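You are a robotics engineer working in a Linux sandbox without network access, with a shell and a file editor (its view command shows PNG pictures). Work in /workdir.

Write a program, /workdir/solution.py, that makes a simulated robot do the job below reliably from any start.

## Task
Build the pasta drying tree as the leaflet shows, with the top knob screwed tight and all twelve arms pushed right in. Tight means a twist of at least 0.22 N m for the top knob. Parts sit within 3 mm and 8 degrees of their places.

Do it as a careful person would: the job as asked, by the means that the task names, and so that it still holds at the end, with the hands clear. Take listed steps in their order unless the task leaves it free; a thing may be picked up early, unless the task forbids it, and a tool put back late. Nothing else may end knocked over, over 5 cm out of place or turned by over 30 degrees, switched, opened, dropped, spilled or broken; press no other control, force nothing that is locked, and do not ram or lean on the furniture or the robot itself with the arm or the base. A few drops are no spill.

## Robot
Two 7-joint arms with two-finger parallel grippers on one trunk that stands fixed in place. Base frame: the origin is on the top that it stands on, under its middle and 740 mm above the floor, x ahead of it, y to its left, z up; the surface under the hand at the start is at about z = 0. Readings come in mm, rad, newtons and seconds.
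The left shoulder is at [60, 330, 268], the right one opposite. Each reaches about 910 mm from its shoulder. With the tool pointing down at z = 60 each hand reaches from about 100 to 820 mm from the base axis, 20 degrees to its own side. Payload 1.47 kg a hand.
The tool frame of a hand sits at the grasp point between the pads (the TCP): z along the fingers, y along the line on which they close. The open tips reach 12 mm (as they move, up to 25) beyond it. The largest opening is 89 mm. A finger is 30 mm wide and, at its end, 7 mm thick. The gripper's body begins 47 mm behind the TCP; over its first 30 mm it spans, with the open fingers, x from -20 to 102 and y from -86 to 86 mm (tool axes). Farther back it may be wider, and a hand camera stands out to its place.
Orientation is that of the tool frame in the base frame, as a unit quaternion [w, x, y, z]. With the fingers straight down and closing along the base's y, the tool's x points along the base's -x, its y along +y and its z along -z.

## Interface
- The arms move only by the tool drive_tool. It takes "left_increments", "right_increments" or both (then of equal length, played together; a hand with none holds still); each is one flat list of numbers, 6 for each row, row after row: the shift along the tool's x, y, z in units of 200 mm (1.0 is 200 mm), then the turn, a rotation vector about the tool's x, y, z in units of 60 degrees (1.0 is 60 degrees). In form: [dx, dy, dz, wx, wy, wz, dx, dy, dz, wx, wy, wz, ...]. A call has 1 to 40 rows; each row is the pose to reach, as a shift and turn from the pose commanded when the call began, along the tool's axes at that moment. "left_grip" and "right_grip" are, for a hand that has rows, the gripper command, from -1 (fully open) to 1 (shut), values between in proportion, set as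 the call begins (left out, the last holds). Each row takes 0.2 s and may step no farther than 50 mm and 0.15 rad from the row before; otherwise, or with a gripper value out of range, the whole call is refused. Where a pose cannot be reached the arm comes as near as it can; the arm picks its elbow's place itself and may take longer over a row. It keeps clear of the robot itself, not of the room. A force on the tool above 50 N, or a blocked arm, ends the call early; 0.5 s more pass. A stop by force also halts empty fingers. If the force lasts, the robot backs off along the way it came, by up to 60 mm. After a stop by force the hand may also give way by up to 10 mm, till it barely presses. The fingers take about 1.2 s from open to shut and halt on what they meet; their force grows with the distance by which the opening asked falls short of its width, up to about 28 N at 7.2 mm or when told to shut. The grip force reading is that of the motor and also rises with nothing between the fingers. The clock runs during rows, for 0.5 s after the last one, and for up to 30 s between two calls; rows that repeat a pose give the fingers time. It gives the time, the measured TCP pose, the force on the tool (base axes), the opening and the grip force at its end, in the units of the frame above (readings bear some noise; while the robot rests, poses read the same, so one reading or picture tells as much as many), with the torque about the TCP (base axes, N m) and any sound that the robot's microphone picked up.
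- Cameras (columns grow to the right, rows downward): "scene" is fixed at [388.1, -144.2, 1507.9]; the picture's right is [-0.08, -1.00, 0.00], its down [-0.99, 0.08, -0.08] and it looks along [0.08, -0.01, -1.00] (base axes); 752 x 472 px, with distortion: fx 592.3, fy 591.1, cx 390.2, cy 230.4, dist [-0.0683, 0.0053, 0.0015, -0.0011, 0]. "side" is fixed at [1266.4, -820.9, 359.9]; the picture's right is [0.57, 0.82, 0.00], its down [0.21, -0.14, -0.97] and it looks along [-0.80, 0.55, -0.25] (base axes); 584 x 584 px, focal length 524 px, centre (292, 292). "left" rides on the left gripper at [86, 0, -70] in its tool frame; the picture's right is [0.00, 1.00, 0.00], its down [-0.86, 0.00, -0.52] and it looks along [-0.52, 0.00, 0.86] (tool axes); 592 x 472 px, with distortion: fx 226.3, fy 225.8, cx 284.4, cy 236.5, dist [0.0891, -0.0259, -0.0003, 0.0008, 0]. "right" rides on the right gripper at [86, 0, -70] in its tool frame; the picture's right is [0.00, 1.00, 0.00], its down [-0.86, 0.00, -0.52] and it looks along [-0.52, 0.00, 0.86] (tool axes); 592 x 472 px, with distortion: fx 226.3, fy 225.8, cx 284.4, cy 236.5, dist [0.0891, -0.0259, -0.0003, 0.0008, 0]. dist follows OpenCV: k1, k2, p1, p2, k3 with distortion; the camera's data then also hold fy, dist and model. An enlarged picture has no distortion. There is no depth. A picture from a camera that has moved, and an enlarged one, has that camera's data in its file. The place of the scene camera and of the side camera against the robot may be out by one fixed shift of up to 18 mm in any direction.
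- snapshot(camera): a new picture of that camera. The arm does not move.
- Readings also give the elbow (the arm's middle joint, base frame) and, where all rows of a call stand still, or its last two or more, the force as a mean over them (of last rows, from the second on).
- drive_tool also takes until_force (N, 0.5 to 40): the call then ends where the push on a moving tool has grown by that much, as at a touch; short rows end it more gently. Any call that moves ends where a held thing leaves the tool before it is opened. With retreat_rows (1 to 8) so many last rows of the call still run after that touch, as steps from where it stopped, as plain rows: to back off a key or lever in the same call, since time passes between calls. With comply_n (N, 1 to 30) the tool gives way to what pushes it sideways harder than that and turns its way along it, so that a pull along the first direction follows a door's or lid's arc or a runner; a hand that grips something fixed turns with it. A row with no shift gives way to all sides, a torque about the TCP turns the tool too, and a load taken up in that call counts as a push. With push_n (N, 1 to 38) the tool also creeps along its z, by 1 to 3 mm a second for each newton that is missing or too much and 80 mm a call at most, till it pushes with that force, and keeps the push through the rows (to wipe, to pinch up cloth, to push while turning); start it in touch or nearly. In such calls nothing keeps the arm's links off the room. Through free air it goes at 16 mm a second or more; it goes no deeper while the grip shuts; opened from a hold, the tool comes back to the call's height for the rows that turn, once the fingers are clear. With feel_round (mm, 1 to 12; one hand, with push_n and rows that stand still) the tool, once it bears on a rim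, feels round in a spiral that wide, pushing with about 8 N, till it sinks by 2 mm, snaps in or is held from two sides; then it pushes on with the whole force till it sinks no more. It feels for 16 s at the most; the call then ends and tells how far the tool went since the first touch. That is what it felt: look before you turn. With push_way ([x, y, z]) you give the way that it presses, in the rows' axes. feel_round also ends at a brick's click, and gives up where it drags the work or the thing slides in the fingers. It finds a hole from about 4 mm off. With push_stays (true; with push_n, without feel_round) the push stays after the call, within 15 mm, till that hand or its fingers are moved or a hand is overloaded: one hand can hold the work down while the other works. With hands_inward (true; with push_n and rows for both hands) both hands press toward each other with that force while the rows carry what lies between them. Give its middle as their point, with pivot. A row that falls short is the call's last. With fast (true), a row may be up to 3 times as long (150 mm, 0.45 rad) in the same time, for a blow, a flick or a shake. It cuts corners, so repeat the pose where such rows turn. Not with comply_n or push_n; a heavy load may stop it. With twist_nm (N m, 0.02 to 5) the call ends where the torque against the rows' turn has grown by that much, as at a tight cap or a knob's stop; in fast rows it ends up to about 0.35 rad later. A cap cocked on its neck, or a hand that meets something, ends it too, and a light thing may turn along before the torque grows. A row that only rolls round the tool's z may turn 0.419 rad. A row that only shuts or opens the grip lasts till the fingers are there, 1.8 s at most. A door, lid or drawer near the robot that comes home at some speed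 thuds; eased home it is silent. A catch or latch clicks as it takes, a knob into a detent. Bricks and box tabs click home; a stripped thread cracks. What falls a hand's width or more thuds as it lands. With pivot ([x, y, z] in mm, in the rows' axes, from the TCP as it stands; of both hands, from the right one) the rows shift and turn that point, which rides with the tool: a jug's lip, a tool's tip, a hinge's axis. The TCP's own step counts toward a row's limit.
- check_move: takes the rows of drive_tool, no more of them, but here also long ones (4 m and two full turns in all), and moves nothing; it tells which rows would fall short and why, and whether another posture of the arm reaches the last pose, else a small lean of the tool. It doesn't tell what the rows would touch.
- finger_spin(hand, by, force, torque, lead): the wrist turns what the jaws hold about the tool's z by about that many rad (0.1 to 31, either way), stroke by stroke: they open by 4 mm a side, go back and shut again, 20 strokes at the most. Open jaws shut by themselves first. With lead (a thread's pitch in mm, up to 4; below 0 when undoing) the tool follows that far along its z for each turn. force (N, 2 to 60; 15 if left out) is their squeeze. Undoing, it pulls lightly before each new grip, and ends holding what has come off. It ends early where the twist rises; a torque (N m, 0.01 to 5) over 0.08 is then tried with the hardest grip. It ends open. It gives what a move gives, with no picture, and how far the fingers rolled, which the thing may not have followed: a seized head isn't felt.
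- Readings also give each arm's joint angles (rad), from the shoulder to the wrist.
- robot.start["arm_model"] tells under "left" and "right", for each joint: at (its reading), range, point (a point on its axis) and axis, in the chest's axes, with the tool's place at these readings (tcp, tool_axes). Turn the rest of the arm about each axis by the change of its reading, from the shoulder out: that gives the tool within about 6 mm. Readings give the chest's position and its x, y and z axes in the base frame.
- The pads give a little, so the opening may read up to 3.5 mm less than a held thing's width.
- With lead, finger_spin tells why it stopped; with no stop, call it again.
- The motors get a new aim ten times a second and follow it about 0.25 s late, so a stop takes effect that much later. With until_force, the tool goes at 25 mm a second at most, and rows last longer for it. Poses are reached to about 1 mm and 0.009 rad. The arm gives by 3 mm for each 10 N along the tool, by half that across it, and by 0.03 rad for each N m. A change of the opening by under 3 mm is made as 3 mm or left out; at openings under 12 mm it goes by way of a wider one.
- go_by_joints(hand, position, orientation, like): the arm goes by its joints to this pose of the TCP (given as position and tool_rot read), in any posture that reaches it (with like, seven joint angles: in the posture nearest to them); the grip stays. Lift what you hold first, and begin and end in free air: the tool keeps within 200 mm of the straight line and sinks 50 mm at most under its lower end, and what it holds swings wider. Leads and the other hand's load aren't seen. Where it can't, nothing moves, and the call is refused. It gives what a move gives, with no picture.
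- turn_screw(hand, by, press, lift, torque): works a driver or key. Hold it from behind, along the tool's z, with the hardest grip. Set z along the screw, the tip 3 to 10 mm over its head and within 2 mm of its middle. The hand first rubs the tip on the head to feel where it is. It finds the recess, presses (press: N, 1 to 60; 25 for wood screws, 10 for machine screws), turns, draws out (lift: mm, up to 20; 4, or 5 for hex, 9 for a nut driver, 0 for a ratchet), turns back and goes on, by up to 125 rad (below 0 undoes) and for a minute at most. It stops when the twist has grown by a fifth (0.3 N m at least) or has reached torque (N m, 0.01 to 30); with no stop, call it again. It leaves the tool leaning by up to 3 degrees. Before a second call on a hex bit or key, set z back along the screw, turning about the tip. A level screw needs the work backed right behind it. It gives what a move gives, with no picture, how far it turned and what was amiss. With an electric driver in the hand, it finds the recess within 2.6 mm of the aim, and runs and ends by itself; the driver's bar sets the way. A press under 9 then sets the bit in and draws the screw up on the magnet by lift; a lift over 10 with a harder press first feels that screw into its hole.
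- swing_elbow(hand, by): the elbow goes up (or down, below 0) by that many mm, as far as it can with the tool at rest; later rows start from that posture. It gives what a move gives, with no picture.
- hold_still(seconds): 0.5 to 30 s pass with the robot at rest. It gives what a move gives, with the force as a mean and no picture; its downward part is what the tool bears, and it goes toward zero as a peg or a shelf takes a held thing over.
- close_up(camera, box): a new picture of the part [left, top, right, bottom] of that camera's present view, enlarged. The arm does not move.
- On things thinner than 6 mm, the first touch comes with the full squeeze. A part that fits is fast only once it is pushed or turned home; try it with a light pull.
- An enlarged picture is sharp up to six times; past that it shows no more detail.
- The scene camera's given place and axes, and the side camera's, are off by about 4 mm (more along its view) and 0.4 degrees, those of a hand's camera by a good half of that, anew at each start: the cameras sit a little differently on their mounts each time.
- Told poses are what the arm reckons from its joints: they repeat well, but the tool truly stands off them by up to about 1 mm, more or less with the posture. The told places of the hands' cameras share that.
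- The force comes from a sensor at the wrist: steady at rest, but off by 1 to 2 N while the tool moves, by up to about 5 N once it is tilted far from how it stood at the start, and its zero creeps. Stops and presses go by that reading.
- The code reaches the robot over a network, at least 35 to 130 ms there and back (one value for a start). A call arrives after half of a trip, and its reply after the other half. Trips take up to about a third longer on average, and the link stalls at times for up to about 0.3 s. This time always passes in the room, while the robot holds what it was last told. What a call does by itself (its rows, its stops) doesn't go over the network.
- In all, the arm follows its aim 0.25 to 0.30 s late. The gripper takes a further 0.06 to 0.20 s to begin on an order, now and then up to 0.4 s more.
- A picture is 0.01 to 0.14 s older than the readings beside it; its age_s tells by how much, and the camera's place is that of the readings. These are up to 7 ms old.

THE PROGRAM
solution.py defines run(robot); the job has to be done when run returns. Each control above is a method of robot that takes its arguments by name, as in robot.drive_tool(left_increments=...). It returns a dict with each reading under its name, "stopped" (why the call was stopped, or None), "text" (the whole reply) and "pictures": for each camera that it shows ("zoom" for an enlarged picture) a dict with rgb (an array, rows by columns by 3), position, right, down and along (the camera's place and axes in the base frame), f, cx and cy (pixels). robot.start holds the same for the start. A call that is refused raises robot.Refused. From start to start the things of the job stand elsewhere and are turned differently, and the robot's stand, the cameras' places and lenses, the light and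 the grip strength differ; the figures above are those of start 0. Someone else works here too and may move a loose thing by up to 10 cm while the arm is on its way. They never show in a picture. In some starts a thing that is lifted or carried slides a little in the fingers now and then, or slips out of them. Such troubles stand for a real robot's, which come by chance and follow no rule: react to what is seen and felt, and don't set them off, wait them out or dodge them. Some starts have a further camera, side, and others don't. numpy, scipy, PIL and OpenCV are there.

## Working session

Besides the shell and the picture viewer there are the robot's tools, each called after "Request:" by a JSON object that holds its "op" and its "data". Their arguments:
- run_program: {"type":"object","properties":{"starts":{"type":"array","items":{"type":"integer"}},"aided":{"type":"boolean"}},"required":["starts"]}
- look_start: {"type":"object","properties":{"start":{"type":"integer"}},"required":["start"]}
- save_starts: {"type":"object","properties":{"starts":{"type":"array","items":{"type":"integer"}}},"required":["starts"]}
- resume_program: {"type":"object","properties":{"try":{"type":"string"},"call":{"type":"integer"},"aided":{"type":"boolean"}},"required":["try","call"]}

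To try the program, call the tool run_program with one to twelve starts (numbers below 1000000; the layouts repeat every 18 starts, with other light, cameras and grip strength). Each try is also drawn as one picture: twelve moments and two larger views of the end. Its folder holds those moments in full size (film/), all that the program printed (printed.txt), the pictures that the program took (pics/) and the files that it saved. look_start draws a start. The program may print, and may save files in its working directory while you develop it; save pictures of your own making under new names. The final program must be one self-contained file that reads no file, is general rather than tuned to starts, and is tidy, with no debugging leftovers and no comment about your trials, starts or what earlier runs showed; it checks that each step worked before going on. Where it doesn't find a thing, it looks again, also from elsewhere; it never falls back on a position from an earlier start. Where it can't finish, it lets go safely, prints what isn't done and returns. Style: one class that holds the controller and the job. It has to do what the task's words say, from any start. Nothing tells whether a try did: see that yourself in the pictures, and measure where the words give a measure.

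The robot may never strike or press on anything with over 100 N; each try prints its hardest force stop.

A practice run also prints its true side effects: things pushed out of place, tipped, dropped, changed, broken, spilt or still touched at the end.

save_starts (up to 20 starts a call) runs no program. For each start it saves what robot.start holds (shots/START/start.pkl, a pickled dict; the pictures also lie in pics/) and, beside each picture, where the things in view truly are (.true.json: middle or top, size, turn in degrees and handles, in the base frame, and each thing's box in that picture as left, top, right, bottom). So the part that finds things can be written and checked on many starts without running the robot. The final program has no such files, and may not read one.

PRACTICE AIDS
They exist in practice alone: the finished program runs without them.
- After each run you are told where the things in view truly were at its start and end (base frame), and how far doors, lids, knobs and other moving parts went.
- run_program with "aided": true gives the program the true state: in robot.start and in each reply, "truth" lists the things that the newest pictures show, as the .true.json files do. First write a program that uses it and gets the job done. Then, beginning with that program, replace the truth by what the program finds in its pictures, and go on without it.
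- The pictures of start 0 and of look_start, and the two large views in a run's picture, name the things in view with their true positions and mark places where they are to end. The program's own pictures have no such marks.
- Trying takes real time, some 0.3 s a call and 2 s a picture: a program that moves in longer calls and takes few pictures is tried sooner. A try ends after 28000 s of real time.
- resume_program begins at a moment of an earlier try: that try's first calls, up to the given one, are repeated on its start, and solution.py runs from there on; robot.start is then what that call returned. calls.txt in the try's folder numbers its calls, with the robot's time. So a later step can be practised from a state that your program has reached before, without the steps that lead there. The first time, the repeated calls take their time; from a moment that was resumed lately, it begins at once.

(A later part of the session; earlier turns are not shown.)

```bash
cd /workdir; wc -l src/*.py; cat src/c_vision.py
```

```text
    39 src/a_head.py
   173 src/b_geom.py
    73 src/b_parts.py
   173 src/c_find.py
    81 src/c_room.py
   146 src/c_vision.py
   370 src/d_robot.py
   254 src/e_see.py
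   493 src/f_job.py
   336 src/g_arms.py
    70 src/h_main.py
    31 src/t_survey.py
    85 src/z_dev.py
  2324 total


def pixels(picture, points):
    """Where points of the base frame show in a picture."""
    C = put(inv(picture['eye']), points)
    x, y = (C[..., i] / np.maximum(C[..., 2], 1) for i in (0, 1))
    if 'dist' in picture:
        k1, k2, p1, p2, k3 = picture['dist']
        r = np.minimum(x * x + y * y, 3)
        s = 1 + k1 * r + k2 * r ** 2 + k3 * r ** 3
        x, y = x * s + 2 * p1 * x * y + p2 * (r + 2 * x * x), y * s + p1 * (r + 2 * y * y) + 2 * p2 * x * y
    return np.stack([picture['cx'] + picture['f'] * x, picture['cy'] + picture.get('fy', picture['f']) * y], -1)


def sample(image, at):
    return cv2.remap(image, np.float32(at), None, cv2.INTER_LINEAR, borderMode=cv2.BORDER_REPLICATE)


def unblocked(eye, points, balls):
    """Tells which points no ball hides from the eye."""
    rays, centres = points - eye, balls[:, :3] - eye
    dot = unit(rays) @ centres.T
    along = np.clip(dot, 0, np.linalg.norm(rays, axis=-1)[..., None])
    return ((centres ** 2).sum(1) + along * (along - 2 * dot) > balls[:, 3] ** 2).all(-1)


def in_sight(picture, points):
    """Tells which points lie within a picture and not behind the robot."""
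    if points.size > 12000:
        return np.concatenate([in_sight(picture, half) for half in np.array_split(points, 2)])
    at, eye, balls = pixels(picture, points), picture['eye'][:3, 3], picture['blockers']
    return (unblocked(eye, points, balls) & (at > 4).all(-1) & (at < np.array(picture['rgb'].shape[1::-1]) - 5).all(-1)
            & ((points - eye) @ picture['eye'][:3, 1] < .74 * ((points - eye) @ picture['eye'][:3, 2])))


def rim(radius, hexagon, n):
    """Points round a circle or a hexagon, and the directions of the line there."""
    if hexagon:
        corners = np.array([heading(k * 60 * DEG) for k in range(7)]) * radius / np.cos(30 * DEG)
        sides = np.diff(corners, axis=0)
        points = corners[:6, None] + sides[:, None] * np.linspace(.2, .8, n // 6)[:, None]
        return points.reshape(-1, 3), np.repeat(unit(sides), n // 6, 0)
    a = (np.arange(n) + .5) * 2 * np.pi / n
    return np.c_[np.cos(a), np.sin(a), 0 * a] * radius, np.c_[-np.sin(a), np.cos(a), 0 * a]


def covered(shape, eye, points):
    """Tells which points a shape hides from the eye; all in the shape's frame."""
    hidden, rays = np.zeros(len(points), bool), eye - points + 1e-9
    for low, high, radius, fillet, _ in shape.get('solids', ()):
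        skin = .3 + .4 * fillet
        first, last = np.sort([(low + skin - points[:, 2]) / rays[:, 2], (high - skin - points[:, 2]) / rays[:, 2]], 0)
        first, last = np.maximum(first, 0), np.minimum(last, 1)
        t = np.clip(-(points * rays)[:, :2].sum(1) / (rays[:, :2] ** 2).sum(1), first, last)
        hidden |= (first < last) & (np.linalg.norm((points + t[:, None] * rays)[:, :2], axis=1) < radius - skin)
    return hidden


def outline(shape, eye):
    """Points on the edges that a shape shows to the eye, and the edges' directions; all in the shape's frame."""
    edges = [(np.linspace(a, b, 12), np.tile(unit(b - a), (12, 1))) for a, b in shape.get('lines', ())]
    away, toward = np.hypot(*eye[:2]), bearing(eye)
    for low, high, radius, fillet, hexagon in shape.get('solids', ()):
        if hexagon:
            corners = np.arange(6) * 60 * DEG
            front = away * np.cos(toward - corners - 30 * DEG) > radius
            shown = front | np.roll(front, 1) if np.linalg.norm(eye) < 200 else front != np.roll(front, 1)
            flanks = [heading(a) * radius / np.cos(30 * DEG) for a in corners[shown]]
        else:
            flanks = [heading(toward + side * np.arccos(radius / away)) * radius for side in (1, -1) if away > radius]
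        heights = np.linspace(low + fillet + .5, high - fillet - .5, int(np.clip((high - low) / 3, 6, 40)))
        edges += [(flank + heights[:, None] * UP, np.tile(UP, (len(heights), 1))) for flank in flanks]
        for z, side in ((low + fillet, -1), (high - fillet, 1)):
            points, along = rim(radius - fillet, hexagon, 48 if radius < 25 else 96)
            points[:, 2] = z
            outward, normal = np.cross(along, UP), unit(np.cross(along, eye - points))
            normal *= np.sign((normal * (outward + side * UP)).sum(1))[:, None]
            grazed = ((normal * outward).sum(1) > -1e-3) & (normal[:, 2] * side > -1e-3)
            edges.append(((points + fillet * normal)[grazed], along[grazed]))
    for T, radius, hexagon in shape.get('holes', ()):
        if unit(eye - T[:3, 3]) @ T[:3, 2] > .25:
            points, along = rim(radius, hexagon, 36)
            edges.append((put(T, points), along @ T[:3, :3].T))
    return tuple(np.vstack(part) for part in zip(*edges))


def fit(scene, sigma, search=True):
    """Adjusts parameters till the edges of a scene lie on the edges in its pictures.

    scene(x) lists (shape, pose, picture); sigma tells how far each parameter may be from zero.
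    Returns the parameters and, for each entry of the scene, the share of its edges that were found."""
    sigma, random = np.array(sigma, float), np.random.default_rng(0)
    n = len(sigma)
    x = np.zeros(n)
    for stage in range(-2 * search, 4):
        entries, moved = scene(x * sigma), [scene((x + 1e-3 * e) * sigma) for e in np.eye(n)]
        J, probes = [], []
        for i, (shape, T, picture) in enumerate(entries):
            eye = picture['eye'][:3, 3]
            points, along = outline(shape, put(inv(T), eye))
            seen = in_sight(picture, put(T, points))
            for other, S, shown_in in entries:
                if shown_in is picture:
                    seen &= ~covered(other, put(inv(S), eye), put(inv(S) @ T, points))
            points, along = points[seen], along[seen]
            at = pixels(picture, put(T, points))
            tangent = unit(pixels(picture, put(T, points + .1 * along)) - at)
            normal = tangent[:, ::-1] * [1, -1]
            J.append(np.stack([((pixels(m[i][2], put(m[i][1], points)) - at) * normal).sum(1) * 1e3 for m in moved], 1))
            probes.append((picture, at, tangent, normal))
        owner, J = np.repeat(np.arange(len(J)), [len(j) for j in J]), np.vstack(J)
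        if len(J) < 12:
            return x * sigma, np.zeros(len(entries))
        spread = (1, .4, 0)[min(stage + 2, 2)]
        span = int(np.clip(2.5 * spread * np.linalg.norm(J, axis=1).max(), 8, 120))
        steps, rows = np.arange(-span, span + 1.), np.arange(len(J))
        profiles = np.vstack([sum(sample(picture['log'], (at + a * tangent)[:, None] + normal[:, None] * steps[:, None])
                                  for a in (-2, 0, 2)) / 3 for picture, at, tangent, normal in probes if len(at)])
        contrast, slope = (np.linalg.norm(ndimage.gaussian_filter1d(p, 1., axis=1, order=1, mode='nearest'), axis=2)
                           for p in (profiles, np.exp(profiles)))
        edge = contrast / (contrast + .05)
        if spread:
            best, scatter = np.zeros(n), np.eye(n) * spread ** 2
            for blur in (span / 16, span / 32, 1, .7):
                trials = np.vstack([best, random.multivariate_normal(best, scatter, 1200)])
                columns = np.clip(np.rint(trials @ J.T) + span, 0, 2 * span).astype(int)
                score = (ndimage.gaussian_filter1d(edge, max(blur, .7), axis=1)[rows, columns].mean(1)
                         - .002 * ((trials + x) ** 2).sum(1))
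                elite = trials[np.argsort(-score)[:25]]
                best, scatter = elite[0], np.cov(elite.T).reshape(n, n) * 1.5 + np.eye(n) * 1e-6
            x = x + best
            continue
        width = 3 if stage < 2 else 2
        j = np.argmax((contrast * np.exp(-.5 * (steps / width) ** 2))[:, 1:-1], 1) + 1
        for _ in range(2):
            j = np.clip(j + np.sign(slope[rows, j + 1] - slope[rows, j - 1]).astype(int)
                        * (np.maximum(slope[rows, j + 1], slope[rows, j - 1]) > slope[rows, j]), 1, 2 * span - 1)
        a, b, c = slope[rows, j - 1], slope[rows, j], slope[rows, j + 1]
        gap = steps[j] + np.clip(.5 * (a - c) / np.minimum(a - 2 * b + c, -1e-9), -.5, .5)
        trust, change = edge[rows, j] * (b >= np.maximum(a, c)), np.zeros(n)
        for _ in range(4):
            weighted = J.T * trust / (1 + ((gap - J @ change) * 2 / width) ** 2) ** 2
            change = np.linalg.solve(weighted @ J + 2 * np.eye(n), weighted @ gap - 2 * x)
        x = x + change
    found = (np.abs(gap - J @ change) < 1.5) & (trust > .2)
    return x * sigma, np.bincount(owner, found, len(entries)) / np.maximum(np.bincount(owner, None, len(entries)), 20)
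```

```bash
cd /workdir; cat src/c_find.py src/c_room.py
```

```text
def tint(picture, points):
    """Lightness, redness and blueness at some points, as logarithms."""
    red, green, blue = np.moveaxis(sample(picture['log'], pixels(picture, points)), -1, 0)
    return np.stack([green, red - green, blue - green], -1)


def top_view(picture, middle, radius, height):
    """The tints of a level square in cells of 2 mm, which cells are seen well, and the cells' places."""
    span = np.arange(-radius, radius, 2.)
    places = np.stack([*np.meshgrid(middle[0] + span, middle[1] + span, indexing='ij'), np.full((len(span),) * 2, height)], -1)
    coarse = places[2::4, 2::4]
    seen = in_sight(picture, coarse) & (unit(coarse - picture['eye'][:3, 3])[..., 2] < -.62)
    return tint(picture, places), cv2.resize(np.uint8(seen), (len(span),) * 2, interpolation=cv2.INTER_NEAREST) > 0, places


def peaks(score, least, apart):
    """The highest local maxima of an array, highest first."""
    tops = np.argwhere((score > least) & (score == ndimage.maximum_filter(score, apart)))
    return sorted(map(tuple, tops), key=lambda index: -score[index])[:24]


def spot_rods(feature, seen, width, length, beside):
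    """Cells and headings of the bars that stand out to both sides all along their length."""
    size, side = feature.shape[::-1], round(beside / 2)
    best, headings = np.zeros(feature.shape), np.zeros(feature.shape)
    for degrees in range(0, 180, 4):
        M = cv2.getRotationMatrix2D((size[0] / 2, size[1] / 2), 90 - degrees, 1)
        turned = cv2.warpAffine(np.float32(np.dstack([feature, seen])), M, size)
        inner, outer = (cv2.blur(turned[..., 0], (7, n)) for n in (int(width / 8) * 2 + 1, 1))
        ridge = inner - np.maximum(np.roll(outer, side, 0), np.roll(outer, -side, 0))
        score = cv2.blur(np.tanh(1.5 * ridge) * turned[..., 1], (int(length / 4) * 2 + 1, 1))
        score = cv2.warpAffine(score, M, size, flags=cv2.WARP_INVERSE_MAP | cv2.INTER_LINEAR)
        headings[score > best] = degrees * DEG
        best = np.maximum(best, score)
    return [(cell, headings[cell]) for cell in peaks(ndimage.gaussian_filter(best, .7), .4, 9)]


def spot_discs(feature, seen, radii):
    """Cells in the middle of the discs that stand out nearly all round."""
    smooth = cv2.GaussianBlur(feature, (0, 0), .7 + radii[0] / 16)
    inner, outer = (np.array([np.roll(smooth, np.rint(heading(k * 30 * DEG)[:2] * r / 2).astype(int), (0, 1))
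                              for k in range(12)]) for r in radii)
    return [(cell, 0.) for cell in peaks(np.sort(inner - outer, 0)[1:7].mean(0) * seen, .4, int(radii[1]))]


def bulk(name):
    """The two ends and the radius of a part's largest piece."""
    return max(SHAPES[name]['solids'], key=lambda solid: (solid[1] - solid[0]) * solid[2] ** 2)[:3]


def length(name):
    return SHAPES[name]['solids'][-1][1]


def middle(name, T):
    return put(T, UP * length(name) / 2)


def farness(hand, part):
    """How much farther a loose part is from one shoulder than from the other."""
    return np.subtract(*(np.linalg.norm(middle(*part[:2]) - SHOULDER[h]) for h in (hand, OTHER[hand])))


def short_of(name, T, distance):
    """The tool's pose on its way to take a part at T: rods are neared from above, other parts along the fingers.

    A hand that leans far for an arm comes in at a slant, which keeps it under the arms of the tree."""
    back = 1 if name not in RODS else .65 * (name == 'arm' and T[2, 2] > -.8)
    return shift(z=(1 - back) * distance) @ T @ shift(z=-back * distance)


def capsule(name, T):
    """A capsule that roughly covers a part."""
    return np.r_[put(T, [4 * UP, (length(name) - 4) * UP]).ravel(), max(solid[2] for solid in SHAPES[name]['solids'])]


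def envelope(tree, hubs):
    """Capsules for the whole trunk and for the circles on which the arms of so many hubs end."""
    rims = [put(tree, rim(158, False, 12)[0] + z * UP) for z in (223, 271)[:hubs]]
    return np.vstack([capsule(name, tree @ SEATS[name]) for name in SEATS]
                     + [np.c_[ring, np.roll(ring, 1, 0), np.full(12, 8)] for ring in rims])


def distance_from(part, places):
    """How far some places on the table are from a loose part."""
    return capsule_gaps(places, capsule(*part[:2])[None] * (1, 1, 0, 1, 1, 0, 1))


def cover(name):
    """Balls that cover a part, as rows of centre and radius."""
    if name == 'foot':
        return np.c_[rim(70, False, 18)[0] + 9 * UP, np.full(18, 17)]
    return np.array([(0, 0, z, radius + 2) for low, high, radius, _, _ in SHAPES[name]['solids']
                     for z in np.linspace(low, high, int((high - low) / max(radius, 10)) + 3)[1:-1]])


def lying(name, T, x):
    """Moves a part on the table: across and along, about the vertical and, where x goes on, by height and pitch."""
    x, half = np.r_[x, 0, 0], shift(z=length(name) / 2)
    about = turn(y=x[2]) @ turn(x=x[4]) if name in RODS else turn(z=x[2])
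    return shift(*(x[0] * T[:3, 0] + x[1] * np.cross(T[:3, 0], UP) + x[3] * UP)) @ T @ half @ about @ inv(half)


def looks_like(picture, name, T, ends=False):
    """Tells whether a part's colour differs from its surroundings as it should, with wood all round."""
    weights, contrast, _, radii, _ = LOOKS[name]
    low, high, radius = bulk(name)
    if name in RODS:
        high = length(name) if name == 'wand' else high
        rings = [np.linspace((x, 0, low + 4), (x, 0, high - 4), 36) for x in (0, radii[1], -radii[1])]
    else:
        rings = [rim(r, False, 36)[0] + UP * high for r in radii]
    far = rim(length(name) / 2 + 20 if name in RODS else radius + 22, False, 36)[0]
    points = np.array([put(T, ring) for ring in rings] + [far + middle(name, T)])
    tints, seen = tint(picture, points), in_sight(picture, points)
    shown = seen[:-1].all(0)
    if shown.mean() < .4 or not seen[-1].any() or np.percentile((tints[-1] @ (0, 1, -1))[seen[-1]], 65) < .25:
        return False
    if name in RODS and np.median((tints[0] @ (0, 1, -1))[shown]) < .25:
        return False
    step = ((tints[0] - tints[1:-1]) @ weights).mean(0)[shown] / contrast
    return np.percentile(step, 40) > .55 and (not ends or min(step[:3].mean(), step[-3:].mean()) > .2)


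def rate_arms(sightings, eye):
    """Arms seen side by side lie in a rack, and their certainty goes above 1. A faint one on its own is doubtful."""
    def neighbours(A, B):
        across, _, along = np.abs(put(inv(A), middle('arm', B)) - 75 * UP)
        return np.abs(across - RACK_PITCH * np.array([1, 2])).min() < 4 and along < 12 and abs(A[:3, 2] @ B[:3, 0]) < .05

    raised = [(shift(*(middle('arm', T) - eye) * (T[2, 3] - 22) / (eye[2] - T[2, 3])) @ T, share) for _, T, share in sightings]
    return [('arm', A, share + .9) if any(neighbours(A, B) and max(share, other) > CLEAR for B, other in raised)
            else ('arm', T, share - .4 * (share < CLEAR)) for (_, T, share), (A, _) in zip(sightings, raised)]


def find_parts(picture, names, centre, radius):
    """Lists name, pose and certainty of the loose parts that a picture shows, around a point."""
    tints, seen, places = top_view(picture, centre, radius, 20.)
    eye, found = picture['eye'][:3, 3], []
    for name in (name for name in LOOKS if name in names):
        weights, contrast, heights, radii, least = LOOKS[name]
        low, high, size = bulk(name)
        feature = np.float32(tints @ weights) / contrast
        spots = spot_rods(feature, seen, 2 * size, high - low, radii[1]) if name in RODS else spot_discs(feature, seen, radii)
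        for cell, angle in spots:
            taken = np.array([capsule(other, T) for other, T, share in found if other != 'arm' or share > CLEAR])
            if len(taken) and capsule_gaps(places[cell][None], taken) < 4:
                continue
            guesses = []
            for height in heights:
                at = eye + (places[cell] - eye) * (eye[2] - height) / (eye[2] - 20)
                ways = (1,) if name == 'arm' else (1, -1)
                guesses += [level(at, way * heading(angle)) @ shift(z=-(low + high) / 2) for way in ways
                            ] if name in RODS else [shift(*at[:2])]
            if name == 'foot':
                ring = put(guesses[0], rim(62, False, 72)[0] + 36 * UP)
                yellow = ndimage.uniform_filter1d(-tint(picture, ring[None])[0, :, 2], 3, mode='wrap')
                guesses = [guesses[0] @ turn(z=(np.argmax(yellow) + .5) * 5 * DEG)]
            fits = []
            for guess in (guess for guess in guesses if looks_like(picture, name, guess)):
                sigma = [2.2, 7, .04] if name in RODS else [5, 5, .05 if name == 'foot' else .3]
                x, share = fit(lambda x: [(SHAPES[name], lying(name, guess, x), picture)], sigma)
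                T = lying(name, guess, x)
                fits += [(share[0], T)] * bool(looks_like(picture, name, T, name in RODS))
            share, T = max(fits, key=lambda f: f[0], default=(0, None))
            if share > least:
                around = outline(SHAPES[name], put(inv(T), eye))[0]
                shown = in_sight(picture, put(T, np.vstack([around, UP * [[-8], [length(name) + 8]]]))).mean()
                if shown > (.999 if name in RODS + ('foot',) else .6):
                    found.append((name, T, share - .6 * (1 - shown)))
    return [part for part in found if part[0] != 'arm'] + rate_arms([part for part in found if part[0] == 'arm'], eye)


def stereo(a, b):
    """The points that two pictures, taken side by side, show alike."""
    base = b['eye'][:3, 3] - a['eye'][:3, 3]
    x = unit(base)
    y = unit(np.cross(a['eye'][:3, 2], x))
    focus, width, height, most = 240., 640, 500, 112
    u, v = np.meshgrid(np.arange(width + most, dtype=float), np.arange(height, dtype=float))
    rays = np.dstack([(u - most - width / 2) / focus, (v - height / 2) / focus, np.ones_like(u)]) @ [x, y, np.cross(x, y)]
    views = [sample(cv2.GaussianBlur(p['rgb'], (0, 0), .7), pixels(p, p['eye'][:3, 3] + 100 * rays)) for p in (a, b)]
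    apart = cv2.StereoSGBM_create(0, most, 5, P1=600, P2=4000, disp12MaxDiff=1, uniquenessRatio=10, speckleWindowSize=150,
                                  speckleRange=1, mode=cv2.STEREO_SGBM_MODE_SGBM_3WAY).compute(*views) / 16
    grey = [np.float32(view.mean(2)) for view in views]
    first, second = (cv2.Sobel(g, cv2.CV_32F, 1, 0) / 8 for g in (grey[0], sample(grey[1], np.dstack([u - apart, v]))))
    both, power, other = (cv2.blur(p, (7, 7)) for p in (first * second, first ** 2, second ** 2))
    sure = (apart > 12) & (both > .8 * np.sqrt(np.abs(power * other))) & (power > .3)
    points = a['eye'][:3, 3] + rays[sure] * (focus * np.linalg.norm(base) / apart[sure])[:, None]
    for picture in (a, b):
        wide = dict(picture, blockers=picture['blockers'] * [1, 1, 1, 1.3])
        points = points[in_sight(wide, points + 15 * unit(points - picture['eye'][:3, 3]))]
    return points


def cells_under(points):
    """The index of the map's cells under some points."""
    index = np.rint((points[:, :2] - MAP_CORNER[:2]) / MAP_CELL).astype(int)
    return tuple(np.clip(index, 0, np.subtract(MAP_SHAPE[:2], 1)).T)


def plain_cells(picture, table):
    """The cells of the map in which a picture shows the table's own colour and no sharp edge."""
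    tints = np.array([tint(picture, MAP + (x, y, 0)) for x in (-6, -2, 2, 6) for y in (-6, -2, 2, 6)])
    usual = np.abs(tints.mean(0) - np.median(tints[0][table], 0)) < (.45, .15, .15)
    return usual.all(2) & (np.ptp(tints[..., 0], axis=0) < .22)


def cell_counts(points):
    """How many points lie over each cell of the map."""
    bounds = [MAP_CORNER[i] + MAP_CELL * (np.arange(MAP_SHAPE[i] + 1) - .5) for i in (0, 1)]
    return np.histogram2d(points[:, 0], points[:, 1], bounds)[0]


def hull(cells):
    """The convex hull of some cells of the map."""
    filled = np.zeros(cells.shape, np.uint8)
    if cells.any():
        cv2.fillConvexPoly(filled, cv2.convexHull(np.int32(np.argwhere(cells)[:, ::-1])), 1)
    return filled > 0


def level_cells(points, height, tolerance, least):
    """The cells that belong to wide surfaces at some height."""
    dense = ndimage.uniform_filter(cell_counts(points[np.abs(points[:, 2] - height) < tolerance]), 3) > least
    return large(ndimage.binary_opening(dense, iterations=1), 150)


def large(cells, least):
    groups = ndimage.label(ndimage.binary_dilation(cells, iterations=2))[0]
    return cells & (np.bincount(groups.ravel(), cells.ravel())[groups] >= least)


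def solid(cells, points):
    """The groups of cells that have points at several heights, or very many: stray matches float at one height."""
    groups, count = ndimage.label(ndimage.binary_dilation(cells, iterations=2))
    layers = np.histogram2d(groups[cells_under(points)], points[:, 2], [np.arange(count + 2), np.arange(35, 700, 20)])[0]
    return cells & (((layers > 10).sum(1) >= 4) | (layers.sum(1) > 1000))[groups]


def height_map(points, known):
    """The height of what stands taller than the loose parts. A wall may stand wherever no table or floor was seen."""
    tall = points[(points[:, 2] > 65) & (points[:, 2] < 700)]
    above, below = (ndimage.gaussian_filter(cell_counts(p), 1) for p in (tall, points[np.abs(points[:, 2] - 10) < 30]))
    heights = np.zeros(MAP_SHAPE[:2])
    for z in range(65, 700, 15):
        heights[ndimage.gaussian_filter(cell_counts(tall[tall[:, 2] > z]), 1) > 1.2] = z + 15
    heights *= solid(large((heights > 0) & (above > below), 30), points)
    heights = ndimage.grey_dilation(ndimage.grey_closing(heights, 7), 3)
    seen = hull(level_cells(points, 0, 12, 2) | level_cells(points, FLOOR, 60, 1))
    seen = ndimage.distance_transform_edt(np.pad(seen, 1))[1:-1, 1:-1] > 6.5
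    return np.where(hull(seen | known), heights, 2000)
```

```bash
cd /workdir; cat src/a_head.py src/b_parts.py src/e_see.py
```

```text
"""Builds the pasta drying tree with two arms, guided by the hand cameras.

Lengths are in mm, forces in N; a pose is a 4 x 4 matrix in the base frame.
A part's frame has its origin at the end that leads when it is fitted, and z along its axis.
"""
from contextlib import suppress
from functools import partial
from itertools import product

import cv2
import numpy as np
from scipy import ndimage
from scipy.spatial.transform import Rotation

HANDS = ('left', 'right')
OTHER = {'left': 'right', 'right': 'left'}
DEG = np.pi / 180
UP = np.array([0., 0., 1.])
FLOOR = -740.

# The arms: the left one mirrors the right one. The joints turn about z and y in turn.
MIRROR = {'left': np.array([-1., 1, -1, 1, -1, 1, -1]), 'right': np.ones(7)}
SHOULDER = {'left': np.array([60., 330, 268]), 'right': np.array([60., -330, 268])}
LINKS = np.array([[0, 0, 0], [0, 0, 0], [0, 0, 0], [52.5, 0, 293], [-77.5, 0, 342.5], [0, 0, 0], [-76, 0, 97],
                  [0, 0, 149.9]])
LOWEST = np.array([-3.054, -2.024, -3.054, -0.052, -3.054, -1.658, -3.054])
HIGHEST = np.array([3.054, 2.059, 3.054, 3.159, 3.054, 3.106, 3.054])
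# Balls that cover an arm: link, x, y, z, radius. Link 7 is the tool.
ARM_BALLS = np.array([
    (0, 0, 0, -220, 62), (0, 0, 0, -150, 56), (0, 0, 0, -75, 56), (0, 0, 0, 0, 62), (1, 0, 80, 0, 64),
    (1, 0, 75, 70, 60), (1, 0, 35, 130, 60), (2, 0, 0, 190, 55), (2, 25, 0, 245, 58), (3, 0, 0, 0, 60),
    (3, 0, -80, 0, 60), (3, -40, -75, 60, 56), (3, -72, -35, 115, 56), (3, -77, 0, 170, 48), (4, 0, -25, -120, 46),
    (4, 0, -65, -65, 42), (4, 0, -65, 0, 48), (5, 0, 0, 0, 54), (5, -40, 0, 0, 52), (5, -76, 0, 0, 52),
    (5, -76, 0, 50, 48), (7, 0, 0, -150, 46), (7, 0, 0, -112, 46), (7, 0, 20, -75, 32), (7, 0, -20, -75, 32),
    (7, -36, 0, -92, 28), (7, 88, 0, -74, 22), (7, 55, 0, -95, 16)], float)
# Capsules are rows of two ends and a radius.
MAST = np.array([(0, 0, 0, 0, 0, 36, 51), (0, 0, 40, 0, 0, 70, 43), (66, 16, 87, -66, 16, 87, 15), (66, -16, 87, -66, -16, 87, 15),
                 (-82, 0, 90, -82, 0, 94, 38), (-8, 0, 100, -125, 0, 600, 23), (-125, 0, 600, -100, 0, 790, 40)], float)
MAP_CORNER, MAP_CELL, MAP_SHAPE = np.array([-600., -1100, 0]), 10., (175, 205, 75)


def hole_frame(hole):
    """The frame of an arm's hole on the tree's axis, with z pointing outward. Odd holes are in the lower hub."""
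    return level(UP * (223 if hole % 2 else 271), heading(hole * 30 * DEG))



def pair(hole):
    """The two opposite holes that the hands work on together."""
    return {'left': (hole + 6) % 12, 'right': hole}


def rod_grip(along, above, lean):
    """The tool's pose on a rod: over its y side, leaning so that fingers and camera face its leading end."""
    return shift(0, above, along) @ turn(x=90 * DEG + lean) @ turn(z=-90 * DEG)


def table_grip(name, T, spot, lean, flip):
    """The tool's pose on a rod that lies low, at some spot along it, with the fingertips just off what it lies on."""
    below = np.clip(put(T, spot * UP)[2] + 1, bulk(name)[2] + 1, bulk(name)[2] + 3)
    above = fingertip(GRIPS[name][0]) * np.cos(lean) + 12 * np.sin(lean) - below
    return shift(z=spot) @ turn(y=flip) @ rod_grip(0, above, lean)


# Solids are coaxial: low end, high end, radius, fillet, is it a hexagon. Holes: frame, radius, is it a hexagon.
ARM_HOLES = [(hole_frame(hole) @ shift(z=28.9), 5.95, False) for hole in range(12)]
SHAPES = dict(
    foot=dict(solids=[(0, 18, 84.9, 1.4, False), (18, 44, 18.95, 1.6, False)],
              holes=[(shift(z=44), 8.1, True), (shift(62, 0, 44), 5.3, False)]),
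    post=dict(solids=[(0, 25, 7.8, 2, True), (25, 190.4, 14.05, 1.2, False), (190.5, 265, 7, 1.2, True),
                      (265, 275, 3.8, 1, False)]),
    wand=dict(solids=[(0, 148.5, 4.8, 1.1, False), (148.5, 180, 7.9, 2.7, False)]),
    **{name: dict(solids=[(0, 28, 29, 2, False)],
                  holes=[(shift(z=28.1), 7.16, True)] + [(shift(z=-z) @ T, *rest) for T, *rest in ARM_HOLES[odd::2]])
       for name, z, odd in (('cherry', 209, 1), ('walnut', 257, 0))},
    spacer=dict(solids=[(0, 20, 16, 1, False)], holes=[(shift(z=20), 8.5, False)]),
    knob=dict(solids=[(0, 16, 12.9, .4, False), (16, 30.3, 17.75, 1.1, False)]),
    arm=dict(solids=[(0, 150, 6, 1, False)]))
# The places of the trunk's parts in the foot's frame, in the leaflet's order.
SEATS = dict(post=shift(z=19), wand=shift(62, 0, 18), cherry=shift(z=209), spacer=shift(z=237), walnut=shift(z=257),
             knob=shift(z=285))
CUP = dict(solids=[(0, 26.2, 9.3, .1, False)])
# Edges of the open fingers, and the hand camera's usual place, in the tool frame.
FINGER = np.array([[(11.9, 53.2, 14.3), (11.8, 49, 14.2)], [(11.8, 54.5, 12.2), (11.8, 54.6, -1.3)],
                   [(11.9, 55.5, -5.4), (11.9, 55.7, -23.5)], [(10.4, 44.4, 10.1), (-6.9, 44.4, 10)],
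                   [(-12.9, 44.2, 4.6), (-13, 44.2, -22.6)]])
FINGERS = dict(lines=np.vstack([FINGER, FINGER * [1, -1, 1]]))
CAMERA = shift(86, 0, -70) @ turn(y=-31.27 * DEG) @ turn(z=90 * DEG)
RODS = ('post', 'wand', 'arm')
# How each part stands out: weights for lightness, redness and blueness; the contrast; heights of what is spotted;
# how far from its middle or axis the two colours are taken; the least share of its edges that must show.
LOOKS = dict(foot=((.3, -1, 1), .45, [10], (64, 102), .65), cherry=((0, 1, 0), .3, [14], (20, 39), .62),
             wand=((0, 1, 0), .22, [20.5, 7], (0, 11), .62), post=((1, 0, 0), .25, [30.2, 14], (0, 20), .68),
             walnut=((-.6, -.5, 1), .35, [14], (20, 39), .72), arm=((1, 0, 0), .22, [22, 6], (0, 11), .56),
             spacer=((-1, 0, 0), .7, [20], (3, 12), .73), knob=((-.6, -.5, 1), .35, [18], (11, 26), .8))
CLEAR = .74  # an arm of which fewer edges show is faint
RACK_PITCH = 36.4
MAP = np.stack(np.meshgrid(*(MAP_CORNER[i] + MAP_CELL * np.arange(MAP_SHAPE[i]) for i in (0, 1)), 0., indexing='ij'), -1)[:, :, 0]
ARM_GRIP = rod_grip(100, 12, 30 * DEG)
END_PUSH = rod_grip(168, 6, 8 * DEG)  # the narrow side of the shut fingers bears on the arm's outer end
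END_FOR_END = shift(z=150) @ turn(y=np.pi)
FACINGS = np.arange(-165, -14, 15) * DEG  # directions from the tree's axis to the right hand
PITCH = 1.25  # of the knob's thread
HOME = 13.  # from the tree's axis to the inner end of an arm that is right in
RIM = 29.  # from the tree's axis to the mouths of the holes
# Where an arm's tip is tried, across and up from where the camera shows its hole.
TAPS = [(0, 0), (0, 2.3), (0, -2.3), (2, 1.2), (-2, 1.2), (0, 4.6), (2, -1.2), (-2, -1.2), (2, 3.5), (-2, 3.5), (0, -4.6),
        (2, -3.5), (-2, -3.5), (0, 6.9), (4, 0), (-4, 0)]
WIND_UP = 8 * DEG  # how far the trunk's joints twist before the foot turns along
# What the fingers take hold of: its width, their opening before, and the TCP's height on a standing part.
GRIPS = dict(foot=(37.6, 56, 42), post=(28, 46, None), wand=(10, 26, None), cherry=(58, 74, 35), spacer=(32, 48, 28),
             walnut=(58, 74, 30), knob=(35.5, 51, 36), arm=(12, 24, None))

    # ----- seeing

    def picture(self, hand, points=None):
        """A picture by a hand's camera: a whole one, or one enlarged around some points."""
        if points is None:
            picture = self.lens[hand] = self.call('snapshot', camera=hand)['pictures'][hand]
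        else:
            at = pixels(dict(self.lens[hand], eye=self.tool(hand) @ self.mount[hand]), points)
            size = np.array(self.lens[hand]['rgb'].shape[1::-1])
            half = np.clip(np.ptp(at, axis=0) / 2 + 14, 42, size / 2)
            centre = np.clip((at.max(0) + at.min(0)) / 2, half, size - half)
            box = np.rint(np.r_[centre - half, centre + half]).tolist()
            picture = self.call('close_up', camera=hand, box=box)['pictures']['zoom']
        half, tip = self.opening(hand) / 2, fingertip(self.opening(hand))
        fingers = np.array([(x, side * y, z, r) for side in (1, -1) for x, y, z, r in
                            [(x, half + 7, tip - back, 8.5) for x in (-7, 7) for back in range(4, 46, 6)]
                            + [(0, half + 18, tip - 52, 20), (0, half / 2 + 46, -48, 22)]])
        fingers[:, :3] = put(self.tool(hand), fingers[:, :3])
        arms = [self.as_capsules(h, self.joints(h))[:21 if h == hand else None, 3:] for h in HANDS]
        return dict(picture, eye=self.tool(hand) @ self.mount.get(hand, CAMERA), blockers=np.vstack([fingers, beads(MAST), *arms]),
                    log=np.log(cv2.GaussianBlur(np.float32(picture['rgb']), (0, 0), .7) + 25))

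    def calibrate(self, hand):
        """Finds the camera's place on the hand from where it shows the open fingers."""
        pictures = [dict(self.picture(hand), eye=CAMERA, blockers=np.zeros((0, 4)))]
        x, share = fit(lambda x: [(FINGERS, shift(*x), picture) for picture in pictures], [2.5] * 3)
        self.log('calibrate', hand, x, share)  #D
        self.mount[hand] = shift(*-x) @ CAMERA
        if share.mean() < .7:
            self.rise([hand], 40)
            raise RuntimeError(f'the {hand} camera does not show the fingers clearly')

    def chart(self, hand, end):
        """Takes two pictures, here and at the pose end, and adds what they show to the map of the room."""
        first = self.picture(hand)
        self.move({hand: end})
        if np.linalg.norm(self.tool(hand)[:3, 3] - end[:3, 3]) < 30:
            points = stereo(first, self.picture(hand))[::2]
            if self.tree is not None:
                points = points[np.linalg.norm((points - self.tree[:3, 3])[:, :2], axis=1) > 210]
            self.cloud = np.vstack([self.cloud, points])
        for h in HANDS:
            for x, y, _, radius in np.vstack([self.as_capsules(h, self.joints(h))[8:, 3:], np.r_[SHOULDER[h], 130]]):
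                self.known |= np.hypot(MAP[..., 0] - x, MAP[..., 1] - y) < radius + 15
        self.update_map()

    def update_map(self):
        heights = height_map(self.cloud, self.known)
        self.room = MAP_CELL * ndimage.distance_transform_edt(heights[..., None] <= np.arange(MAP_SHAPE[2]) * MAP_CELL)
        self.table = hull(level_cells(self.cloud, 0, 12, 1)) & (heights == 0) & (MAP[..., 0] > -250)

    def take_up_view(self, target, need):
        """Brings a hand's camera high over a place, to see much of what is needed. Returns the hand and its two poses."""
        wanted = (need > .1 * need.max()) & (np.linalg.norm(MAP - target, axis=2) < 160)
        blockers, options = np.vstack([beads(MAST), beads(self.standing())]), []
        for hand in (hand for hand in HANDS if not self.held[hand]):
            inward = unit((SHOULDER[hand] + (350, 0, 0) - target) * (1, 1, 0))
            for aside, height in ((0, 600), (130, 560), (260, 520)):
                eye = target + aside * inward + height * UP
                hidden = need[wanted] @ ~unblocked(eye, MAP[wanted], blockers) / (need[wanted].sum() + 1e-9)
                for side in self.random.random() + np.arange(8) * 45 * DEG:
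                    T = turn(*np.cross(-UP, unit(target - eye))) @ downward((0, 0, 0), side, 13 * DEG)
                    T = shift(*(eye - put(T, CAMERA[:3, 3]))) @ T
                    poses = [T @ shift(y=-90), T]
                    options.append((self.effort(hand, poses, floors=[330] * 2) + aside / 110 + 6 * hidden, hand, eye, poses))
        for hand in sorted(HANDS, key=lambda h: min([option[0] for option in options if option[1] == h], default=np.inf)):
            cost, _, eye, poses = min((option for option in options if option[1] == hand), key=lambda option: option[0],
                                      default=(np.inf,) * 4)
            self.log('glance', target, hand, cost)  #D
            if cost < np.inf:
                cone = [np.r_[target, target + (eye - target) * part, radius] for part, radius in ((.3, 200), (.9, 60))]
                if self.try_reach(hand, poses, cone, floors=[330] * 2):
                    return hand, poses
        return None, None

    def glance(self, need):
        """Looks down on the place where a look is needed most, and notes the parts and the bare table there."""
        blurred = ndimage.gaussian_filter(need, 11)
        target = MAP[np.unravel_index(np.argmax(blurred), need.shape)]
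        hand, poses = self.take_up_view(target, need)
        self.unseen[np.linalg.norm(MAP - target, axis=2) < 130] *= .4
        if not hand:
            return
        if self.opening(hand) < 85:
            self.grip([hand], 90)
        self.chart(hand, poses[1])
        corners = [(x, y, 100) for x in (-72, 72) for y in (-95, 8)]
        picture = self.picture(hand, put(self.tool(hand) @ self.mount[hand], corners))
        picture['blockers'] = np.vstack([picture['blockers'], beads(self.standing())])
        names = [name for name in LOOKS if name not in self.fitted and (name != 'foot' or self.tree is None)]
        found = find_parts(picture, names, target, 420)
        self.log('  found', [(name, round(share, 2)) for name, _, share in found])  #D
        for name, T, share in found:
            resting = [0, .5, 1] if self.setbacks < 2 else [.5]
            if self.table[cells_under(put(T, np.outer(resting, UP) * length(name)))].all():
                self.note(name, T, share - .5 * (1 - unit(picture['eye'][:3, 3] - middle(name, T))[2]))
        seen = in_sight(picture, MAP) & (unit(MAP - picture['eye'][:3, 3])[..., 2] < -.75)
        self.unseen *= 1 - .9 * ndimage.uniform_filter(np.float32(ndimage.binary_erosion(seen, iterations=4)), 9)
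        if (seen & self.table).sum() > 100:
            self.bare = np.where(seen, (self.bare + np.where(plain_cells(picture, seen & self.table), 1, -1)).clip(-2, 2), self.bare)

    def note(self, name, T, certainty):
        """Keeps a part in mind, unless a surer sighting contradicts it."""
        def clashes(other, S, _):
            if other == name != 'arm':
                return True
            core = np.linspace(*put(T, np.outer([.25, .75], UP) * length(name)), 9)
            return np.median(distance_from((other, S), core * (1, 1, 0))) < 9

        certainty -= .2 * sum(name == other and np.linalg.norm(at - middle(name, T)) < 15 for other, at in self.phantoms)
        rivals = [part for part in self.loose if clashes(*part)]
        if certainty > 0 and all(part[2] <= certainty for part in rivals):
            self.forget(*rivals)
            self.loose.append((name, T, certainty))

    def forget(self, *parts):
        self.loose = [part for part in self.loose if not any(part is gone for gone in parts)]

    def suspect(self, place, radius):
        """Makes the next search begin around a place."""
        self.unseen = np.maximum(self.unseen, .2 + 40 * (np.linalg.norm((MAP - place)[..., :2], axis=2) < radius))

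    def lacking(self, name, sure):
        """How many parts of a kind are neither in use nor known with more than some certainty."""
        known = sum(part[0] == name and part[2] > sure for part in self.loose)
        known += sum(load[0] == name for load in self.held.values() if load)
        return (12 - len(self.arms) if name == 'arm' else 1) - known

    def examine_arms(self):
        """Looks closely at the arms that were sighted on their own, the likeliest first, till all twelve are known."""
        for part in sorted((part for part in self.loose if part[0] == 'arm' and part[2] <= 1), key=lambda part: -part[2]):
            if self.lacking('arm', 1) <= 0:
                self.forget(part)
                continue
            cost, hand, grip = self.best_take(part, True)
            if cost < np.inf:
                with suppress(RuntimeError):
                    self.hover(hand, part, grip)

    def search(self, names, looks, sure=0.):
        """Looks over the table till all parts of some kinds are known; tells whether they are.

        It looks first near the other parts, and where something lies that is not accounted for."""
        within = np.min([np.linalg.norm((MAP - SHOULDER[hand])[..., :2], axis=2) for hand in HANDS], 0)
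        within = (within < 800) & (within > 110) & (capsule_gaps(MAP, MAST[:1]) > 10)
        for look in range(looks + 1):
            if 'arm' in names and (look == looks or self.lacking('arm', 0) <= 0):
                self.examine_arms()
            if all(self.lacking(name, 1 if name == 'arm' else sure) <= 0 for name in names):
                return True
            if look < looks:
                known = np.vstack([self.standing(), *(capsule(*part[:2]) for part in self.loose if part[2] > .5), MAST[0]])
                gaps = capsule_gaps(MAP, known * (1, 1, 0, 1, 1, 0, 1))
                chance = (.1 + np.exp(-(gaps / 280) ** 2)) * np.where((self.bare > 0) | (gaps < 12), .1, 1)
                self.glance(self.unseen * chance * self.table * within)
        return False

    def find(self, name):
        if not (self.search([name], 5, .55) or self.search([name], 4)):
            raise RuntimeError(f'the {name} is nowhere to be seen')
        return next(part for part in self.loose if part[0] == name)

    def measure(self, hand, part):
        """Looks closely at a loose part under the hand and returns what is now known of it."""
        def fitted(guess, sigma):
            x, share = fit(lambda x: [(SHAPES[name], lying(name, guess, x), picture)], sigma)
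            T = lying(name, guess, x)
            return share[0] - .4 * (not looks_like(picture, name, T, name in RODS)), T

        name, T, certainty = part
        around = [rim(bulk(name)[2] + 8, False, 8)[0] + z * UP for z in (-8, length(name) + 8)]
        picture = self.picture(hand, put(T, np.vstack(around)))
        if name in RODS:
            resting = [level(middle(name, T) * (1, 1, 0) + z * UP, T[:3, 2] * (1, 1, 0)) @ shift(z=-length(name) / 2)
                       for z in LOOKS[name][2]]
            resting += [guess @ shift(z=sum(bulk(name)[:2])) @ turn(y=np.pi) for guess in resting if name != 'arm']
            fits = [fitted(guess, [6, 6, .04]) for guess in resting]
            leaning = max((fitted(guess, [4, 4, .03, 5, .05]) for _, guess in fits), key=lambda f: f[0])
            fits += [leaning] * int(leaning[0] > max(f[0] for f in fits) + .08)
        else:
            fits = [fitted(T, [6, 6, .06] if name == 'foot' else [6, 6, .3, 1.2])]
        share, T = max(fits, key=lambda f: f[0])
        self.log('measure', name, middle(name, T), np.degrees([bearing(T[:3, 2 * (name in RODS)]), T[2, 2] * (name in RODS)]), [round(f[0], 2) for f in fits], name in RODS and (round(leaning[0], 2), middle(name, leaning[1])[2].round(1), np.degrees(leaning[1][2, 2]).round(1)), looks_like(picture, name, T, name in RODS))  #D
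        self.draw(picture, [(SHAPES[name], T)])  #D
        self.forget(part)
        if share <= .6:
            if certainty > .5:
                self.suspect(middle(name, part[1]), 130)
            self.phantoms.append((name, middle(name, part[1])))
            raise RuntimeError(f'the {name} is not where it was')
        self.note(name, T, 2.)
        return self.loose[-1]

    def still_holds(self, hand):
        """Makes sure that the fingers still hold their part."""
        name = self.held[hand][0]
        if abs(self.opening(hand) - GRIPS[name][0]) > 4:
            self.held[hand] = None
            self.suspect(self.tool(hand)[:3, 3], 200)
            raise RuntimeError(f'the {name} is not in the {hand} hand as it should be')

    def check_hold(self, hand, also=np.zeros((0, 3))):
        """Measures how the part sits in the fingers, from a picture that also shows some points. Returns the picture."""
        def fitted(sigma, search=True, start=0):
            def moved(x):
                return nudge(np.r_[(start + x)[:5], 0]) @ hold @ turn(z=x[5])

            x, share = fit(lambda x: [(SHAPES[name], tool @ moved(x), picture)], sigma, search)
            return share[0] - .06 * np.any(start), moved(x)

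        self.still_holds(hand)
        name, hold = self.held[hand]
        near = np.vstack([rim(bulk(name)[2] + 3, False, 8)[0] + z * UP for z in (-3, min(length(name), 40))])
        picture, tool = self.picture(hand, np.vstack([put(self.tool(hand) @ hold, near), also])), self.tool(hand)
        firm, wide = fitted([.5, .3, .5, .004, .003, .08]), np.array([4, .6, 4, .015, .06, .1])
        fits = [fitted(wide, False), fitted(wide)]
        while len(fits) < 8 and max(share for share, _ in fits + [firm]) < .8:
            fits.append(fitted(wide, start=self.random.normal(0, 1.8 * wide)))
        slid = max(fits, key=lambda f: f[0])
        # A rod's distance from the camera shows only faintly, so it takes clear signs that it has slid.
        needed = .15 if name in RODS and np.linalg.norm((slid[1] - firm[1])[:3, 3]) < 3 else .04 if name in RODS else -.03
        self.held[hand] = name, (slid if slid[0] > firm[0] + needed else firm)[1]
        self.log('  hold', hand, name, firm[0], slid[0], offset(slid[1] @ inv(hold)) * np.repeat([1, 57.3], 3), 'tip', (slid[1] - hold)[:3, 3], 'SLID' * bool(slid[0] > firm[0] + needed))  #D
        self.draw(picture, [(SHAPES[name], tool @ self.held[hand][1])])  #D
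        return picture

    def locate(self, hand, picture, shapes, frame, sigma):
        """Corrects a frame by a picture of the shapes that stand in it; sigma is for its shift and its turn.

        Returns it with the share of the first shape's edges that were found."""
        load = [(SHAPES[self.held[hand][0]], self.tool(hand) @ self.held[hand][1], picture)] if self.held[hand] else []

        def scene(x):
            return [(shape, frame @ nudge(x) @ T, picture) for shape, T in shapes] + load

        x, share = fit(scene, sigma)
        if share[0] < .8:
            wide = fit(scene, np.multiply(sigma, [3, 3, 1, 1, 1, 2.5]))
            x, share = wide if wide[1].sum() > share.sum() + .08 else (x, share)
        self.log('  locate', hand, x[:3], np.degrees(x[3:]), share)  #D
        self.draw(picture, [entry[:2] for entry in scene(x)])  #D
        if share[0] < .45:
            if not self.fitted:
                self.suspect(self.tree[:3, 3], 130)
                self.tree = None
            raise RuntimeError('the tree does not look as it should')
        return frame @ shift(*x[:3]) @ turn(z=x[5]), share[0]

    def stack(self, above, holes=()):
        """The shape of the trunk as far as it is built, from some height up."""
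        solids = [(max(low + SEATS[name][2, 3], above), high + SEATS[name][2, 3], *rest) for name in self.fitted if name != 'wand'
                  for low, high, *rest in SHAPES[name]['solids'] if high + SEATS[name][2, 3] > above]
        return dict(solids=solids, holes=[ARM_HOLES[hole] for hole in holes])
```

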